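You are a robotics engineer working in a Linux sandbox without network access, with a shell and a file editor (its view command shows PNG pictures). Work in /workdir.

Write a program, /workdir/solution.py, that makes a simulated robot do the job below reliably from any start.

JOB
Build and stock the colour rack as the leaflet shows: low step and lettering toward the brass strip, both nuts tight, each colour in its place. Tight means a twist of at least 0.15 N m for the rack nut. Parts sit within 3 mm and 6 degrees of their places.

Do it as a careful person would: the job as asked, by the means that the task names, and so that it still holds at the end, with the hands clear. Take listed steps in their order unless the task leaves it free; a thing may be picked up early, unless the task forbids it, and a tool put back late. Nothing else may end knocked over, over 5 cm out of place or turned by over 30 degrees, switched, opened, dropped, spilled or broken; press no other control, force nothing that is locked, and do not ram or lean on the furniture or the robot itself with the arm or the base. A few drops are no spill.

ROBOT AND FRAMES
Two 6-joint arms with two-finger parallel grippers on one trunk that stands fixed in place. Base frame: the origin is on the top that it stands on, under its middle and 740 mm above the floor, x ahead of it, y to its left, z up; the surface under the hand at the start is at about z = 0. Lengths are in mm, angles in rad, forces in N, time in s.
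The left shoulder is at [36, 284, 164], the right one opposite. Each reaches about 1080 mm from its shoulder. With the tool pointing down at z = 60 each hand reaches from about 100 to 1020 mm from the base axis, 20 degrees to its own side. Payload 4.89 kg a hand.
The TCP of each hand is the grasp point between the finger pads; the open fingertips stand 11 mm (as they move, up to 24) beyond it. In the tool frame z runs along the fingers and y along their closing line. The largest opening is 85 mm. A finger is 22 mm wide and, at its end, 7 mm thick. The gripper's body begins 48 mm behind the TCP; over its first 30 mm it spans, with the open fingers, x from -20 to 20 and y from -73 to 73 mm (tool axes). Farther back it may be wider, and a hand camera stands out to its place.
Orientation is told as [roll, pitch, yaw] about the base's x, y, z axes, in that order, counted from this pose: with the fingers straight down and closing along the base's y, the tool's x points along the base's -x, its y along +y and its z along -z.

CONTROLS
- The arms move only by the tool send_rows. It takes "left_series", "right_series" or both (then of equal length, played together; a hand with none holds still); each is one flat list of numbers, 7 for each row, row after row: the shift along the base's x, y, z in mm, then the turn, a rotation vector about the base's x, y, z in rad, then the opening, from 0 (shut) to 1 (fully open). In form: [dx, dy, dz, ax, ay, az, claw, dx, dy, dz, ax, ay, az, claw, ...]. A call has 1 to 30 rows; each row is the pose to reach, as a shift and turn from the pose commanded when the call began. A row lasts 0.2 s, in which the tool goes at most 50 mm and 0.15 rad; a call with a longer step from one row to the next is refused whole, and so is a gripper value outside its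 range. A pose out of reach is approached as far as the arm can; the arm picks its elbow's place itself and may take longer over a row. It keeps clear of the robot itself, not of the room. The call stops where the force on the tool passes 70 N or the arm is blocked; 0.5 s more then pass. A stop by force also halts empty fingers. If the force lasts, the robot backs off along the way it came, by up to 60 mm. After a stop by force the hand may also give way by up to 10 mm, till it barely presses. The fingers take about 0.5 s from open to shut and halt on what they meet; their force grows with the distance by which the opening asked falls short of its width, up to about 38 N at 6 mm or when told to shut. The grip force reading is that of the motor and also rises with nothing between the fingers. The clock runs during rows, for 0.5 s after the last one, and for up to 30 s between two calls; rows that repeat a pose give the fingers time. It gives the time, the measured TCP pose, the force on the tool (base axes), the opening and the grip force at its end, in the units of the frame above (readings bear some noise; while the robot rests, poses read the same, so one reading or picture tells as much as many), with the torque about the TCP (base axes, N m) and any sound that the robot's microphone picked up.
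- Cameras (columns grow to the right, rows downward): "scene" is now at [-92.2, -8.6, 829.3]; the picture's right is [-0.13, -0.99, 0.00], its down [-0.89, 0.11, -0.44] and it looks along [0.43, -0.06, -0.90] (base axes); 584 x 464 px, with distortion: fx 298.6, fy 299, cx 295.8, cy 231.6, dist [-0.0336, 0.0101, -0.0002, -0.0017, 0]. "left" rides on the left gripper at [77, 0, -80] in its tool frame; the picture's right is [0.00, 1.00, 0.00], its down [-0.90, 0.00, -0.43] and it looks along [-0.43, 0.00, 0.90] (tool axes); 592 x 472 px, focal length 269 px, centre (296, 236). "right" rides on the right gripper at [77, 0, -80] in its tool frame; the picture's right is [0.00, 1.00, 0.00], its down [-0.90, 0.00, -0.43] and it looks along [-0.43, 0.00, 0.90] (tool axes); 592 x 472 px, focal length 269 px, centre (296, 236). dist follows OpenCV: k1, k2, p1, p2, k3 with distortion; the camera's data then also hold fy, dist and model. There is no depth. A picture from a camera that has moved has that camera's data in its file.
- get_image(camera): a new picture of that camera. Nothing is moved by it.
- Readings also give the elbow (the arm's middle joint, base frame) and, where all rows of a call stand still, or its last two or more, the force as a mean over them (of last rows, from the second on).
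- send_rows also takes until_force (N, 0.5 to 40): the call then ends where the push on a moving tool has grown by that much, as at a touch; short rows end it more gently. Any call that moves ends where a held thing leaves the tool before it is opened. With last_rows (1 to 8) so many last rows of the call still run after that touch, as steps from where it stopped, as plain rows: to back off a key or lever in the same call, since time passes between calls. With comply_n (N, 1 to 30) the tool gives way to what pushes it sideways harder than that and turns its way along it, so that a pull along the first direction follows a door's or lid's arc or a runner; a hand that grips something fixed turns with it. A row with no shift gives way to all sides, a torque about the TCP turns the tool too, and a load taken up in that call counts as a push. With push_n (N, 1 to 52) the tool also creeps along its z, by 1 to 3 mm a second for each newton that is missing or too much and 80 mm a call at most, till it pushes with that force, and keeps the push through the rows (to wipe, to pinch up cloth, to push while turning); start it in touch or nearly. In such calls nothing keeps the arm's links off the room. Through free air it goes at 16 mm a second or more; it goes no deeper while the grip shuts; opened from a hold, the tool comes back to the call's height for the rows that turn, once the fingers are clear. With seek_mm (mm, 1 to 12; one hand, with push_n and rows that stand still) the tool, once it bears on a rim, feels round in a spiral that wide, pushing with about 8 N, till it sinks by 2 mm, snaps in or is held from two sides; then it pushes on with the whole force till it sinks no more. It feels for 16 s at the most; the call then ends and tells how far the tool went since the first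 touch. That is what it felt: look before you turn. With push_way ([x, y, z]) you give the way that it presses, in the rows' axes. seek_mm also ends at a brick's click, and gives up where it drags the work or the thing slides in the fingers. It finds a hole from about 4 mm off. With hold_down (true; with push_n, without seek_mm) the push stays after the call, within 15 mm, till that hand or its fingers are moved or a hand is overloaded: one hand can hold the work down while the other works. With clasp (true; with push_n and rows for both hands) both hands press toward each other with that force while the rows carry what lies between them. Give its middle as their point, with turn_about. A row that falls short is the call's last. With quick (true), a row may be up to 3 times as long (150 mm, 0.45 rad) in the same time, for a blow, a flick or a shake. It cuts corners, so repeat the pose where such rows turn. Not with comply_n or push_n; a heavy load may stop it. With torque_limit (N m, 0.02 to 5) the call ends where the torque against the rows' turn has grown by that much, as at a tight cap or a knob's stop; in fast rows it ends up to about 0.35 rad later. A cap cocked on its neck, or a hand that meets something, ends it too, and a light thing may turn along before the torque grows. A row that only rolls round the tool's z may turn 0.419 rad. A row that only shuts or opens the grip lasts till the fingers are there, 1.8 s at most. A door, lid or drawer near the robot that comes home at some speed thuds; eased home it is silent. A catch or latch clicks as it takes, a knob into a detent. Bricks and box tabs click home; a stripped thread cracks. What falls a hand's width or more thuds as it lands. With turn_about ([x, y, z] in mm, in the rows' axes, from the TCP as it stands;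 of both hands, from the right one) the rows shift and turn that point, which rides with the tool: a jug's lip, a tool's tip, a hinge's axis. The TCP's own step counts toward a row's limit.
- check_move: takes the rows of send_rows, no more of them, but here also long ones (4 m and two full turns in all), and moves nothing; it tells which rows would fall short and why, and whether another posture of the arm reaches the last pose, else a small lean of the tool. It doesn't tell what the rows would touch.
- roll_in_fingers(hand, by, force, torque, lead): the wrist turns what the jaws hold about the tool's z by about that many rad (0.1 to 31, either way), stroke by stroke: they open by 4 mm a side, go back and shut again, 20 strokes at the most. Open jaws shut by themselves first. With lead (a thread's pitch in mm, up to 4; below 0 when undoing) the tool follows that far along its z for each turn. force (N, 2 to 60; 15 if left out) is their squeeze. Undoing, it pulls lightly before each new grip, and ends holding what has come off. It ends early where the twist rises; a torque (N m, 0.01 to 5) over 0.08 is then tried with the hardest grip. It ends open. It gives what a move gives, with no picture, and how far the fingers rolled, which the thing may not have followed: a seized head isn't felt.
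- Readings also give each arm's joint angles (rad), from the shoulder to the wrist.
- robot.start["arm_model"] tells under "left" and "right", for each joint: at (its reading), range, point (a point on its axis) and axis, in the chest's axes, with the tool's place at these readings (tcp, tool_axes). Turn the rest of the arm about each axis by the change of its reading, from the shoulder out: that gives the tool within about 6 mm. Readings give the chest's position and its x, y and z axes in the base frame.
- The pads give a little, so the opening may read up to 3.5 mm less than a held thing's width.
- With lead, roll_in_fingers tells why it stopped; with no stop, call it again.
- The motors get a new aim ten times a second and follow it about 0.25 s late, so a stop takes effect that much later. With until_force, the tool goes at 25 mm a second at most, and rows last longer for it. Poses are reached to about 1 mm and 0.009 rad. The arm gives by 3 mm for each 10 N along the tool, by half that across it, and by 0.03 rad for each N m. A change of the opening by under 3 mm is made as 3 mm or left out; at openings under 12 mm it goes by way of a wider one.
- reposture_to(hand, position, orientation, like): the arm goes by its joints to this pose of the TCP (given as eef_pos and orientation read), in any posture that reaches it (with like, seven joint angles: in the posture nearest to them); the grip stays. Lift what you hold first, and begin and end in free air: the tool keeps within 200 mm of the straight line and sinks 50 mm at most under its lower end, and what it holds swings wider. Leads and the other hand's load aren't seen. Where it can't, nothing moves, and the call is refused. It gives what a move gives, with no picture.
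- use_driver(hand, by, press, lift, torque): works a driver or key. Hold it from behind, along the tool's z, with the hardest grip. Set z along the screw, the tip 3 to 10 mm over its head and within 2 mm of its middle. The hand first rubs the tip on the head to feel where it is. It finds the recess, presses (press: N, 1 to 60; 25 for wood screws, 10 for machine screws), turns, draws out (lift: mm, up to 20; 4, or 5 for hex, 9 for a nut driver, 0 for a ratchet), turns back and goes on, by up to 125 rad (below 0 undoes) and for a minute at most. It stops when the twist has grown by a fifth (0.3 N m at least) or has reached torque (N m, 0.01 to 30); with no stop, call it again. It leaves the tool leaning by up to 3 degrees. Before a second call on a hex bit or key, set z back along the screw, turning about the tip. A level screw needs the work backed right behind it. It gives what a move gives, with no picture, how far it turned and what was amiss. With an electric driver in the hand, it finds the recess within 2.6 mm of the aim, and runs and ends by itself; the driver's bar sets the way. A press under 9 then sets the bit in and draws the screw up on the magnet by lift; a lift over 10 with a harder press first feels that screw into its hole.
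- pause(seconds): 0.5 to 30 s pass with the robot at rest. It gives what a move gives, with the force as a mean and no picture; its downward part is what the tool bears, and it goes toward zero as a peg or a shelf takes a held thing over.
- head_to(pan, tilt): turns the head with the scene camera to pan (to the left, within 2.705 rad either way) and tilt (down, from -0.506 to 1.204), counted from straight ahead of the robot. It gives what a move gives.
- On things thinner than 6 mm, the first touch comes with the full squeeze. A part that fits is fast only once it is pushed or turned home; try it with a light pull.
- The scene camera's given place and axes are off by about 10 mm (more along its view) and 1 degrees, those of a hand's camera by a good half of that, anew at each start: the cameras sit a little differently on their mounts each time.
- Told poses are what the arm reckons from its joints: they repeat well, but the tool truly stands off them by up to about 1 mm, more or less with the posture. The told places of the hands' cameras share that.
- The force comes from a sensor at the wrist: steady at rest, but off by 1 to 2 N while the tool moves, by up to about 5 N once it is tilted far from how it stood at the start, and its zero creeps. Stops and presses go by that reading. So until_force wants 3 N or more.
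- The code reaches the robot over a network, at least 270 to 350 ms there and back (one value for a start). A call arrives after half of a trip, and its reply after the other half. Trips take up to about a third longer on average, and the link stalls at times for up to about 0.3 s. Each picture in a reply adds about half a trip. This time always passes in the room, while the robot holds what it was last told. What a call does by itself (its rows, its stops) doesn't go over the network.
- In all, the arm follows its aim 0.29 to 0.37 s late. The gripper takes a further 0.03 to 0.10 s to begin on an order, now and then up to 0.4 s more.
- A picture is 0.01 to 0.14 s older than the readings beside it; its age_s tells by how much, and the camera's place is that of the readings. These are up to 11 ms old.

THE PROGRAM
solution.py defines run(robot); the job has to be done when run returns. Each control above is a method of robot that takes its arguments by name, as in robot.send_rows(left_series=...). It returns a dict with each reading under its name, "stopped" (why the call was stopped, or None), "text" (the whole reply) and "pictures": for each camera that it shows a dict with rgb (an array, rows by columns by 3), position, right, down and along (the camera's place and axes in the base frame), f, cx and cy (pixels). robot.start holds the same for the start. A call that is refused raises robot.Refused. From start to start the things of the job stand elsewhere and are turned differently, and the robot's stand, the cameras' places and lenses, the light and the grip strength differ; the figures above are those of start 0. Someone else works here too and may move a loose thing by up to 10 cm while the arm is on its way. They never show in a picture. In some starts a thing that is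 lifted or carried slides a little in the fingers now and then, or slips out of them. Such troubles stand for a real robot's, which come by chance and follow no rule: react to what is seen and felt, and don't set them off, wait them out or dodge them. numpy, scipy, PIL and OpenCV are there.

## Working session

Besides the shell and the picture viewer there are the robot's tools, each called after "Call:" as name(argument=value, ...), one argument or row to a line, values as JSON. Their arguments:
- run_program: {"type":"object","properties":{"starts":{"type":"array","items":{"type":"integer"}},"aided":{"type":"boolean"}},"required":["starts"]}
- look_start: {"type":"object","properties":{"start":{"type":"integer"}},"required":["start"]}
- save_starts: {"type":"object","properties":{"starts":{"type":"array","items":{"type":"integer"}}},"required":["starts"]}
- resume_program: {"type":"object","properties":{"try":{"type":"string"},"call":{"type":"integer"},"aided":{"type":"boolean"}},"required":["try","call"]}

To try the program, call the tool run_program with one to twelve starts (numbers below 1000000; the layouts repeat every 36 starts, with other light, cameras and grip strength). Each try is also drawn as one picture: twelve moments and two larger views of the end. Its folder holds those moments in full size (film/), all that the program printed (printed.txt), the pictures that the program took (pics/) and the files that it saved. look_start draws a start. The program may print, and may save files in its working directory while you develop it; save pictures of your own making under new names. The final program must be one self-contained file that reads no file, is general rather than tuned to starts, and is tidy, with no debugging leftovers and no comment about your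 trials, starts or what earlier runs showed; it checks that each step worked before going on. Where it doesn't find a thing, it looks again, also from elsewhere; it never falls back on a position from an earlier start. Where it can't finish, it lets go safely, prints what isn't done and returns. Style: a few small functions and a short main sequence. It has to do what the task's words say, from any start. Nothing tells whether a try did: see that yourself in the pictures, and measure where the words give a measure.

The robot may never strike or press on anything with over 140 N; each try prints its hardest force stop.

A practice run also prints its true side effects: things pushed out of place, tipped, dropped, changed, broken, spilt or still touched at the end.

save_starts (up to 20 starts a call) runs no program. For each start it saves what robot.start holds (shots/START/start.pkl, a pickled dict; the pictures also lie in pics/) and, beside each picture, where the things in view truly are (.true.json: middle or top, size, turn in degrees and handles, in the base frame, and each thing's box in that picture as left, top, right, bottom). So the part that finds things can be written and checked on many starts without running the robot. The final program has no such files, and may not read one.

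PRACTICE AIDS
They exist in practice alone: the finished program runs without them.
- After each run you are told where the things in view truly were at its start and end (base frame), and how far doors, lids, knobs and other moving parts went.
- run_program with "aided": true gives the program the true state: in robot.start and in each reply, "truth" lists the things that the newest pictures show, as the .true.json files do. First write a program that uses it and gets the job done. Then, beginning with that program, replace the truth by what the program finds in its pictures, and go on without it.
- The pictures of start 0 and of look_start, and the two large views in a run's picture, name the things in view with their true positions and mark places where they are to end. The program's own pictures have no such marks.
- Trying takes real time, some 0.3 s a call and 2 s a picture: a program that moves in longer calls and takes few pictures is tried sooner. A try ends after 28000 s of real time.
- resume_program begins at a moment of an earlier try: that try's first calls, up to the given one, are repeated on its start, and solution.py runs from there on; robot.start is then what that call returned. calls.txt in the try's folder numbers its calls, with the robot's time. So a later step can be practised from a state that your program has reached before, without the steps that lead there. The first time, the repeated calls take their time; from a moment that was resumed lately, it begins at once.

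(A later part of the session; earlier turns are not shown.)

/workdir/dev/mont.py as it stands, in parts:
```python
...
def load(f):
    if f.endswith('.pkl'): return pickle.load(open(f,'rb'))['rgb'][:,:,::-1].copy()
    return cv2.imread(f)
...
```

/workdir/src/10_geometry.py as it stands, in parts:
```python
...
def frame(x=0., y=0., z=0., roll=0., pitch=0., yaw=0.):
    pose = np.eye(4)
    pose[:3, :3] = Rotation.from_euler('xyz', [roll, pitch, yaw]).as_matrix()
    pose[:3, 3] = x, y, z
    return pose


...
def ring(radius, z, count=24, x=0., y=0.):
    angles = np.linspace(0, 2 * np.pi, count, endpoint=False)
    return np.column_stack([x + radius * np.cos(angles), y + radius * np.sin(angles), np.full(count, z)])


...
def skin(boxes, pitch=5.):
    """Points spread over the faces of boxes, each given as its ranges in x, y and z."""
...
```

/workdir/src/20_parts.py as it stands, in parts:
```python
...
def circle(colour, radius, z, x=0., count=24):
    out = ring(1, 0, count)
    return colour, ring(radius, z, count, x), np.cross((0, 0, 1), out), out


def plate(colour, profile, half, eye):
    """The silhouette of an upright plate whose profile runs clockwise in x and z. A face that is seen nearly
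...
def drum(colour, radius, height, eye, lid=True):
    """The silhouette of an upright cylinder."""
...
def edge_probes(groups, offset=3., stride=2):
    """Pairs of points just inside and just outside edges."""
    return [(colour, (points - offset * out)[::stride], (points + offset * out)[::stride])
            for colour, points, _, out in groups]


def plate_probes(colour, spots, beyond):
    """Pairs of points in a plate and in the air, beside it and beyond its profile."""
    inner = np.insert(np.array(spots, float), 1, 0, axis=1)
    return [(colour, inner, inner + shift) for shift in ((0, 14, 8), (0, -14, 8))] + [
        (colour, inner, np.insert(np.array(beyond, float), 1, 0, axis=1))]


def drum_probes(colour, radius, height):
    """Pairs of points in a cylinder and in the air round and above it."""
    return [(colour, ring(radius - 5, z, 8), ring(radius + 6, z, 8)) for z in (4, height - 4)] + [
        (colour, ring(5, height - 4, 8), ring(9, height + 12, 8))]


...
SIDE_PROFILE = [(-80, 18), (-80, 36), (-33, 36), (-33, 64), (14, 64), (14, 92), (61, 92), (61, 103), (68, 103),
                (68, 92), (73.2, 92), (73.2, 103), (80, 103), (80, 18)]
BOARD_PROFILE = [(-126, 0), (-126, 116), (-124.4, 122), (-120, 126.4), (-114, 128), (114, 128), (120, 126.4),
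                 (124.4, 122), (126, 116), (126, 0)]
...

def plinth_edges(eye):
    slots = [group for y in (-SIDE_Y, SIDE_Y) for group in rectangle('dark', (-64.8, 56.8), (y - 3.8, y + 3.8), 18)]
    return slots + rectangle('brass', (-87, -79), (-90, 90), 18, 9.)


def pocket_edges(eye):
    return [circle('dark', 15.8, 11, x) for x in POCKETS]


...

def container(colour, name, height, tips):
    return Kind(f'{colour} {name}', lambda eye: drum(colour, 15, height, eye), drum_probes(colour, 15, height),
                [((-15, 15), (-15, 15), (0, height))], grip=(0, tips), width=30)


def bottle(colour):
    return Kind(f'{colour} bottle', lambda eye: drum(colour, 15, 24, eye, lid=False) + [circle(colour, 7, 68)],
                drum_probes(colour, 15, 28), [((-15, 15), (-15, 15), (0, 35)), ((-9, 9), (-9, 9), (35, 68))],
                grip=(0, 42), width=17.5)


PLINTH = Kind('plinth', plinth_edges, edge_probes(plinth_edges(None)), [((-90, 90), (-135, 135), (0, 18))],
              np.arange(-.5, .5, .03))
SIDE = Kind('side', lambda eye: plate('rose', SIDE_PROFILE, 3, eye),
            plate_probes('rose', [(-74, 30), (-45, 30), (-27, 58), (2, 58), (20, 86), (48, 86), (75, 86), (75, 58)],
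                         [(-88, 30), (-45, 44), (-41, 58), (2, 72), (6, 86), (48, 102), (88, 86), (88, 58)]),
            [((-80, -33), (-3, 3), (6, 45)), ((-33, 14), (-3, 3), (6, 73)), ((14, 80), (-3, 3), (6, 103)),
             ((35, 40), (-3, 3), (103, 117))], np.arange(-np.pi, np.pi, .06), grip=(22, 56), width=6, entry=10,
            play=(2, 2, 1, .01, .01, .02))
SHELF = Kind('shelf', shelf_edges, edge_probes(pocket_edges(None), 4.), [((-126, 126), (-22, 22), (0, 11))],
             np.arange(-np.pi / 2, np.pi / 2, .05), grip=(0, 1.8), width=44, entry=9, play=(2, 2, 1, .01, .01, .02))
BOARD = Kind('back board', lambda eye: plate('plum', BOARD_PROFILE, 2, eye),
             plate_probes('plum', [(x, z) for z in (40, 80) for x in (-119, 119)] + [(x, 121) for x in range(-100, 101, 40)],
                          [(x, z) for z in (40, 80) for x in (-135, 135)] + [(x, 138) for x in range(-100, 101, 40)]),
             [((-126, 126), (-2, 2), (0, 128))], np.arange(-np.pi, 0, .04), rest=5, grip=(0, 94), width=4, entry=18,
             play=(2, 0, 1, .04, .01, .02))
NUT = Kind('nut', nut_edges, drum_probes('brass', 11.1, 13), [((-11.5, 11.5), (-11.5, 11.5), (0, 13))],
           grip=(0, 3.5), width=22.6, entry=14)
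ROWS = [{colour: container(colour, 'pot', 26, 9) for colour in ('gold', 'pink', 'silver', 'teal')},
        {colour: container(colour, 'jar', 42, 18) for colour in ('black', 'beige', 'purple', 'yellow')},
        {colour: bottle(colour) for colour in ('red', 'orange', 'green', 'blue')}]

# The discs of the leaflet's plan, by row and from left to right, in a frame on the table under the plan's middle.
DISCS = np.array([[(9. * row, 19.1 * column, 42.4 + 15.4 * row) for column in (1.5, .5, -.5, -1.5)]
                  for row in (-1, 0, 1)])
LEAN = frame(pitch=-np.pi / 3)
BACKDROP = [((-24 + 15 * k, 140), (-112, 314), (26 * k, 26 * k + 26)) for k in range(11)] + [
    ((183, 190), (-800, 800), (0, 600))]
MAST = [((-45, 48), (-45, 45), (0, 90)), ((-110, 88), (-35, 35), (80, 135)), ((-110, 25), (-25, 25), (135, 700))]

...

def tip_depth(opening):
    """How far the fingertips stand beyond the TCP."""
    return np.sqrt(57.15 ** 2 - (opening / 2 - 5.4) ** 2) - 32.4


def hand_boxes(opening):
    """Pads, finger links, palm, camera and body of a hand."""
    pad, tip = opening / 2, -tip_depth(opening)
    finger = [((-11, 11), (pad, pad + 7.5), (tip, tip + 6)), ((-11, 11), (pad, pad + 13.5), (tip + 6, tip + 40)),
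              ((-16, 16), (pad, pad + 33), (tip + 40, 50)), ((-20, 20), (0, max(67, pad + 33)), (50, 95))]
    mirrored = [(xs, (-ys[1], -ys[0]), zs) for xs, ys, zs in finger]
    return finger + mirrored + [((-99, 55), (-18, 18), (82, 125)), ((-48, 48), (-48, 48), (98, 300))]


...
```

```bash
cd /workdir && cat runs/016_start4/log.txt | cut -c1-220 | tail -40; cat runs/019_start7/printed.txt | head -20; python3 - <<'E'
import pickle
t=pickle.load(open('/workdir/runs/019_start7/truth0403.pkl','rb'))
for x in t: print(x)
E
```

```text
[285 0s] ==== part 7 back board
[288 814s]  plan right hand [ 592.85 -447.94  123.61    0.02    0.     -1.03] turn 0.00
[289 814s]    fit fit_loose back board right agree 0.97 [-1.27 -0.04 -0.  ] [ 1.  0. -6.]
[291 816s]    fit fit_loose back board right agree 0.83 [-0.33 -0.08 -0.  ] [0. 0. 1.]
[294 820s]    fit fit_loose back board right agree 0.56 [ 0.    0.03 -0.  ] [-0.  0.  1.]
[296 824s]  picked, opening 3.9 F [0.0, 0.1, -1.8]
[308 861s]    fit fit_rack plinth right agree 0.95 [0.26 0.01 0.35] [-0. -0. -1.]
[308 861s]    fit measure back board left agree 0.96 [0.47 1.53 1.53] [ 0.  7. -0.]
[312 870s]    send_rows {'until_force': 4} z 193.8 F [0.6, 0.4, 1.0] open 3.9 stopped in row 16 (right hand): the force on the tool changed by as much as was asked; the {} 
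[312 870s]  lower: short 1.1 F [0.6, 0.4, 1.0]
[318 880s]    fit fit_rack plinth right agree 0.86 [-0.58 -0.17 -0.62] [0. 0. 1.]
[318 880s]    fit inspect back board right agree 0.97 [-0.56  2.    1.2 ] [ 5. -0. -2.]
[318 880s]    fit inspect side right agree 0.76 [-0.11  0.45  0.  ] [0. 0. 2.]
[318 880s]    fit inspect side right agree 0.89 [-0.16  0.14 -0.  ] [-0.  0. -1.]
[318 880s]    fit inspect shelf right agree 0.96 [-0.11  0.03  0.  ] [-0.  0. -2.]
[318 880s]    fit inspect shelf right agree 0.86 [ 0.01 -0.03 -0.  ] [0. 0. 0.]
[318 880s]    fit inspect shelf right agree 0.98 [0.09 0.12 0.  ] [-0.  0. -1.]
[318 880s]    fit inspect back board right agree 0.83 [ 0.11  0.03 -0.  ] [-0.  0.  1.]
[318 880s]  seated [-0.07  2.58 -0.   -0.    0.    0.06]
[318 880s] ==== part 8 red bottle
[321 889s]  plan right hand [115.12  36.68  66.65   0.     0.     3.14] turn -3.14
[322 889s]    fit fit_loose red bottle right agree 0.98 [ 0.41 -1.71  0.  ] [0. 0. 0.]
[324 891s]    fit fit_loose red bottle right agree 0.95 [0.29 0.02 0.  ] [0. 0. 0.]
[327 896s]    fit fit_loose red bottle right agree 0.98 [ 0.02 -0.03  0.  ] [0. 0. 0.]
[329 899s]  picked, opening 17.6 F [-0.1, 0.2, -0.7]
[332 907s]    fit fit_rack plinth right agree 0.87 [ 0.25 -0.1   0.07] [0. 0. 0.]
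[332 907s]    fit measure shelf right agree 0.86 [0.02 0.05 0.04] [ 0.  0. -0.]
[332 907s]    fit measure red bottle right agree 1.00 [-0.02 -0.22 -0.1 ] [0. 2. 0.]
[334 911s]  lower: short -1.7 F [-0.2, -0.3, 3.1]
[338 916s]    fit fit_rack plinth right agree 0.86 [-0.06  0.01  0.09] [0. 0. 0.]
[338 916s]    fit inspect red bottle right agree 1.00 [ 2.58 -0.37 -5.76] [-2.  4.  0.]
[338 916s] !! inspect it does not sit in its place
Not done: dev stop
{'name': 'marble plinth', 'centre': [401.0, -70.0, 9.0], 'size': [270.0, 180.0, 18.0], 'yaw': -90.0, 'tilt': 0, 'foot_top_z': [0.0, 18.0]}
{'name': 'stepped side', 'centre': [405.0, -183.0, 64.0], 'size': [6.0, 160.0, 111.0], 'yaw': -90.0, 'tilt': 0, 'foot_top_z': [8.0, 119.0]}
{'name': 'stepped side', 'centre': [403.0, 44.0, 64.0], 'size': [6.0, 160.0, 111.0], 'yaw': -90.0, 'tilt': 0, 'foot_top_z': [8.0, 119.0]}
{'name': 'rack shelf', 'centre': [347.0, -70.0, 44.0], 'size': [252.0, 44.0, 11.0], 'yaw': -90.0, 'tilt': 0, 'foot_top_z': [38.0, 49.0]}
{'name': 'rack shelf', 'centre': [394.0, -70.0, 72.0], 'size': [252.0, 44.0, 11.0], 'yaw': -90.0, 'tilt': 0, 'foot_top_z': [66.0, 77.0]}
{'name': 'rack shelf', 'centre': [441.0, -70.0, 99.0], 'size': [252.0, 44.0, 11.0], 'yaw': -90.0, 'tilt': 0, 'foot_top_z': [94.0, 105.0]}
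{'name': 'back board', 'centre': [475.0, -70.0, 139.0], 'size': [252.0, 4.0, 128.0], 'yaw': -90.0, 'tilt': 0, 'foot_top_z': [75.0, 203.0]}
{'name': 'gold glitter pot', 'centre': [246.0, -116.0, 13.0], 'size': [30.0, 30.0, 26.0], 'yaw': -108.0, 'tilt': 0, 'foot_top_z': [0.0, 26.0]}
{'name': 'pink glitter pot', 'centre': [266.0, 2.0, 13.0], 'size': [30.0, 30.0, 26.0], 'yaw': -151.0, 'tilt': 0, 'foot_top_z': [0.0, 26.0]}
{'name': 'silver glitter pot', 'centre': [144.0, 182.0, 13.0], 'size': [30.0, 30.0, 26.0], 'yaw': 121.0, 'tilt': 0, 'foot_top_z': [0.0, 26.0]}
{'name': 'teal glitter pot', 'centre': [212.0, 1.0, 13.0], 'size': [30.0, 30.0, 26.0], 'yaw': 16.0, 'tilt': 0, 'foot_top_z': [0.0, 26.0]}
{'name': 'black powder jar', 'centre': [175.0, 249.0, 21.0], 'size': [30.0, 30.0, 42.0], 'yaw': -95.0, 'tilt': 0, 'foot_top_z': [0.0, 42.0]}
{'name': 'beige powder jar', 'centre': [292.0, 368.0, 21.0], 'size': [30.0, 30.0, 42.0], 'yaw': -43.0, 'tilt': 0, 'foot_top_z': [0.0, 42.0]}
{'name': 'purple powder jar', 'centre': [503.0, 173.0, 21.0], 'size': [30.0, 30.0, 42.0], 'yaw': -70.0, 'tilt': 0, 'foot_top_z': [0.0, 42.0]}
{'name': 'yellow powder jar', 'centre': [103.0, 295.0, 21.0], 'size': [30.0, 30.0, 42.0], 'yaw': 89.0, 'tilt': 0, 'foot_top_z': [0.0, 42.0]}
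{'name': 'red lacquer bottle', 'centre': [380.0, 291.0, 34.0], 'size': [30.0, 30.0, 68.0], 'yaw': 168.0, 'tilt': 0, 'foot_top_z': [0.0, 68.0]}
```

```bash
cd /workdir && for f in runs/01[2-9]*/log.txt; do awk '/==== part/{p=$5" "$6" "$7} /lower: short/{print p, $5}' $f; done | sort | awk '{k=$1" "$2; a[k]=a[k]" "$NF} END{for(k in a) print k, a[k]}' | sort; grep -h "roll_in" runs/017_start7/log.txt | cut -c1-700 | head -8
```

```text
0 side  -0.8 -0.9 -0.9 -1.3 -1.4 -1.7 0.0 0.1 6.1 6.4 7.7
1 side  -0.8 -0.8 -1.1 -1.3 0.2 0.5 0.5 0.8 4.7
2 shelf  1.1 1.1 1.3 1.3 1.4 1.5
3 shelf  -0.2 0.4 0.9 0.9 1.0 11.0 11.1
4 shelf  0.3 0.4
5 nut  10.1 3.7 3.9 4.4
6 nut  4.3 4.6 5.6
7 back  1.1 1.3 13.7 2.3 2.9
8 red  -1.7
[301 575s]    roll_in_fingers {'hand': 'right', 'by': 25, 'force': 20, 'torque': 0.22, 'lead': 0.8} z 134.4 F [0.4, -0.1, -0.2] open 34.8  {'fingers rolled': 17.628, 'strokes': 7} fingers rolled: 17.628 | strokes: 7
[302 645s]    roll_in_fingers {'hand': 'right', 'by': 25, 'force': 20, 'torque': 0.22, 'lead': 0.8} z 131.9 F [0.6, 0.0, -0.3] open 34.8  {'fingers rolled': 18.85, 'strokes': 7} fingers rolled: 18.85 | strokes: 7
[304 668s]    roll_in_fingers {'hand': 'right', 'by': 25, 'force': 20, 'torque': 0.22, 'lead': 0.8} z 131.5 F [0.2, 0.1, -0.1] open 34.4 the twist at the wrist rose to the torque asked for {'fingers rolled': 1.431, 'strokes': 3} fingers rolled: 1.431 | strokes: 3 | stopped: the twist at the wrist rose to the torque asked for
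[328 778s]    roll_in_fingers {'hand': 'left', 'by': 25, 'force': 20, 'torque': 0.22, 'lead': 0.8} z 135.4 F [0.4, -0.1, 0.9] open 34.4  {'fingers rolled': 19.199, 'strokes': 7} fingers rolled: 19.199 | strokes: 7
[329 854s]    roll_in_fingers {'hand': 'left', 'by': 25, 'force': 20, 'torque': 0.22, 'lead': 0.8} z 132.4 F [0.6, -0.4, -0.1] open 34.4 the twist at the wrist rose to the torque asked for {'fingers rolled': 17.907, 'strokes': 8} fingers rolled: 17.907 | strokes: 8 | stopped: the twist at the wrist rose to the torque asked for
```

```bash
cd /workdir && cp -r src tmp/src_v1 && python3 - <<'E'
s=open('src/20_parts.py').read()
a=s.index("BOARD_PROFILE =")
b=s.index("def plinth_edges")
s=s[:a]+'''BOARD_PROFILE = [(-126, 0), (-126, 118), (-124.4, 124), (-120, 128.4), (-114, 130), (114, 130), (120, 128.4),
                 (124.4, 124), (126, 118), (126, 0)]
LEANS = 0, .25, -.25, .45, -.45, .65
ALL_ROUND = np.arange(16) * np.pi / 8


def tip_depth(opening):
    """How far the fingertips stand beyond the TCP."""
    return np.sqrt(57.15 ** 2 - (opening / 2 - 5.4) ** 2) - 32.4


class Hold:
    """A way to hold a part: the width between the pads, the height of the fingertips, and the hand's pose in the
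    part's frame."""

    def __init__(self, width, tips, x=0., yaw=0., lean=0., cost=0.):
        self.width, self.tips, self.cost = width, tips, cost + 6 * abs(lean)
        height = tips + 11 * np.sin(abs(lean)) + 6 * np.cos(lean)
        self.pose = frame(x, 0, height, pitch=-lean, yaw=yaw) @ frame(z=tip_depth(width) - 6)


@dataclass(eq=False)
class Kind:
    """What is known of a kind of part."""
    name: str
    shape: Callable
    probes: list
    boxes: list
    holds: Sequence = ()
    turns: Sequence = (0.,)             # the yaws at which it may lie and look different
    symmetry: Sequence = (0.,)          # the yaws at which it looks the same
    entry: float = 6.                   # how far above its place it first meets the rack
    play: Sequence = (2, 2, 0, 0, 0, 0)     # how far it may sit off its place, in each coordinate
    rest: float = 0.                    # the height of its frame before it is picked up
    stand: Sequence = ()                # boxes round the stand that it is taken from

    def __post_init__(self):
        self.round, self.top = len(self.turns) == 1, self.boxes[-1][2][1]
        self.points = skin(self.boxes) if not self.round else np.vstack(
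            [ring(xs[1], z, 16) for xs, _, zs in self.boxes for z in np.linspace(*zs, 8)])
        self.stand_points = skin(self.stand) if self.stand else np.zeros((0, 3))


'''+s[b:]
a=s.index("def container(")
b=s.index("# The discs of")
s=s[:a]+'''def container(colour, name, height, tips):
    return Kind(f'{colour} {name}', lambda eye: drum(colour, 15, height, eye), drum_probes(colour, 15, height),
                [((-15, 15), (-15, 15), (0, height))], [Hold(30, tips, lean=lean) for lean in LEANS],
                symmetry=ALL_ROUND)


def bottle(colour):
    return Kind(f'{colour} bottle', lambda eye: drum(colour, 15, 24, eye, lid=False) + [circle(colour, 7, 68)],
                drum_probes(colour, 15, 28), [((-15, 15), (-15, 15), (0, 35)), ((-9, 9), (-9, 9), (35, 68))],
                [Hold(17.5, 42, lean=lean) for lean in LEANS], symmetry=ALL_ROUND)


PLINTH = Kind('plinth', plinth_edges, edge_probes(plinth_edges(None)), [((-90, 90), (-135, 135), (0, 18))],
              turns=np.arange(-.5, .5, .03))
SIDE = Kind('side', lambda eye: plate('rose', SIDE_PROFILE, 3, eye),
            plate_probes('rose', [(-74, 30), (-45, 30), (-27, 58), (2, 58), (20, 86), (48, 86), (75, 86), (75, 58)],
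                         [(-88, 30), (-45, 44), (-41, 58), (2, 72), (6, 86), (48, 102), (88, 86), (88, 58)]),
            [((-80, -33), (-3, 3), (6, 45)), ((-33, 14), (-3, 3), (6, 73)), ((14, 80), (-3, 3), (6, 103)),
             ((35, 40), (-3, 3), (103, 117))], [Hold(6, 56, x=22), Hold(6, 56, x=22, yaw=np.pi, cost=1)],
            turns=np.arange(-np.pi, np.pi, .06), entry=10, play=(2, 2, 1, .01, .01, .02),
            stand=[((-84, 82), (-20, 20), (0, 16))])
SHELF = Kind('shelf', shelf_edges, edge_probes(pocket_edges(None), 4.), [((-126, 126), (-22, 22), (0, 11))],
             [Hold(44, 1.8, x, lean=lean, cost=abs(x) / 40) for x in (0, -40, 40) for lean in LEANS]
             + [Hold(27.4, 6.2, x, yaw=np.pi / 2, cost=abs(x) / 40 - 1) for x in (0, -50, 50)],
             turns=np.arange(-np.pi / 2, np.pi / 2, .05), symmetry=(0, np.pi), entry=25,
             play=(2, 2, 1, .01, .01, .02))
BOARD = Kind('back board', lambda eye: plate('plum', BOARD_PROFILE, 2, eye),
             plate_probes('plum', list(product((-119, 119), (40, 80))) + list(product(range(-100, 101, 40), [123])),
                          list(product((-135, 135), (40, 80))) + list(product(range(-100, 101, 40), [140]))),
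             [((-126, 126), (-2, 2), (0, 130))], [Hold(4, 94), Hold(4, 94, yaw=np.pi)],
             turns=np.arange(-np.pi, 0, .04), entry=30, play=(2, 0, 1, .04, .01, .02), rest=5,
             stand=[((-80, 80), (-31, 31), (-5, 2)), ((-80, 80), (-14, 14), (2, 20))])
NUT = Kind('nut', nut_edges, drum_probes('brass', 11.1, 13), [((-11.5, 11.5), (-11.5, 11.5), (0, 13))],
           [Hold(22.6, 3.5)], symmetry=ALL_ROUND, entry=14)
ROWS = [{colour: container(colour, 'pot', 26, 9) for colour in ('gold', 'pink', 'silver', 'teal')},
        {colour: container(colour, 'jar', 42, 18) for colour in ('black', 'beige', 'purple', 'yellow')},
        {colour: bottle(colour) for colour in ('red', 'orange', 'green', 'blue')}]

'''+s[b:]
a=s.rindex("def tip_depth")
b=s.index("def hand_boxes")
s=s[:a]+s[b:]
open('src/20_parts.py','w').write(s)
E
sed -n 150,175p src/20_parts.py; ls runs/017_start7/pics | head -5; ls runs/017_start7/*measure*; ls runs/016_start4/*measure*
```

```text
def container(colour, name, height, tips):
    return Kind(f'{colour} {name}', lambda eye: drum(colour, 15, height, eye), drum_probes(colour, 15, height),
                [((-15, 15), (-15, 15), (0, height))], [Hold(30, tips, lean=lean) for lean in LEANS],
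                symmetry=ALL_ROUND)


def bottle(colour):
    return Kind(f'{colour} bottle', lambda eye: drum(colour, 15, 24, eye, lid=False) + [circle(colour, 7, 68)],
                drum_probes(colour, 15, 28), [((-15, 15), (-15, 15), (0, 35)), ((-9, 9), (-9, 9), (35, 68))],
                [Hold(17.5, 42, lean=lean) for lean in LEANS], symmetry=ALL_ROUND)


PLINTH = Kind('plinth', plinth_edges, edge_probes(plinth_edges(None)), [((-90, 90), (-135, 135), (0, 18))],
              turns=np.arange(-.5, .5, .03))
SIDE = Kind('side', lambda eye: plate('rose', SIDE_PROFILE, 3, eye),
            plate_probes('rose', [(-74, 30), (-45, 30), (-27, 58), (2, 58), (20, 86), (48, 86), (75, 86), (75, 58)],
                         [(-88, 30), (-45, 44), (-41, 58), (2, 72), (6, 86), (48, 102), (88, 86), (88, 58)]),
            [((-80, -33), (-3, 3), (6, 45)), ((-33, 14), (-3, 3), (6, 73)), ((14, 80), (-3, 3), (6, 103)),
             ((35, 40), (-3, 3), (103, 117))], [Hold(6, 56, x=22), Hold(6, 56, x=22, yaw=np.pi, cost=1)],
            turns=np.arange(-np.pi, np.pi, .06), entry=10, play=(2, 2, 1, .01, .01, .02),
            stand=[((-84, 82), (-20, 20), (0, 16))])
SHELF = Kind('shelf', shelf_edges, edge_probes(pocket_edges(None), 4.), [((-126, 126), (-22, 22), (0, 11))],
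             [Hold(44, 1.8, x, lean=lean, cost=abs(x) / 40) for x in (0, -40, 40) for lean in LEANS]
             + [Hold(27.4, 6.2, x, yaw=np.pi / 2, cost=abs(x) / 40 - 1) for x in (0, -50, 50)],
             turns=np.arange(-np.pi / 2, np.pi / 2, .05), symmetry=(0, np.pi), entry=25,
             play=(2, 2, 1, .01, .01, .02))
000_left.json
000_left.png
000_right.json
000_right.png
000_scene.json
runs/017_start7/f0093_measure_side.jpg
runs/017_start7/f0114_measure_side.jpg
runs/017_start7/f0143_measure_side.jpg
runs/017_start7/f0172_measure_shelf.jpg
runs/017_start7/f0235_measure_shelf.jpg
runs/017_start7/f0274_measure_shelf.jpg
runs/017_start7/f0298_measure_nut.jpg
runs/017_start7/f0325_measure_nut.jpg
runs/017_start7/f0358_measure_board.jpg
runs/016_start4/f0308_measure_board.jpg
runs/016_start4/f0332_measure_bottle.jpg
runs/016_start4/f0332_measure_shelf.jpg
```

```bash
cd /workdir && python3 dev/mont.py runs/016_start4/f0308_measure_board.jpg runs/017_start7/f0358_measure_board.jpg runs/017_start7/f0274_measure_shelf.jpg runs/016_start4/f0332_measure_bottle.jpg -s .6 -c 2 -o tmp/m.png
```

```text
(no output)
```

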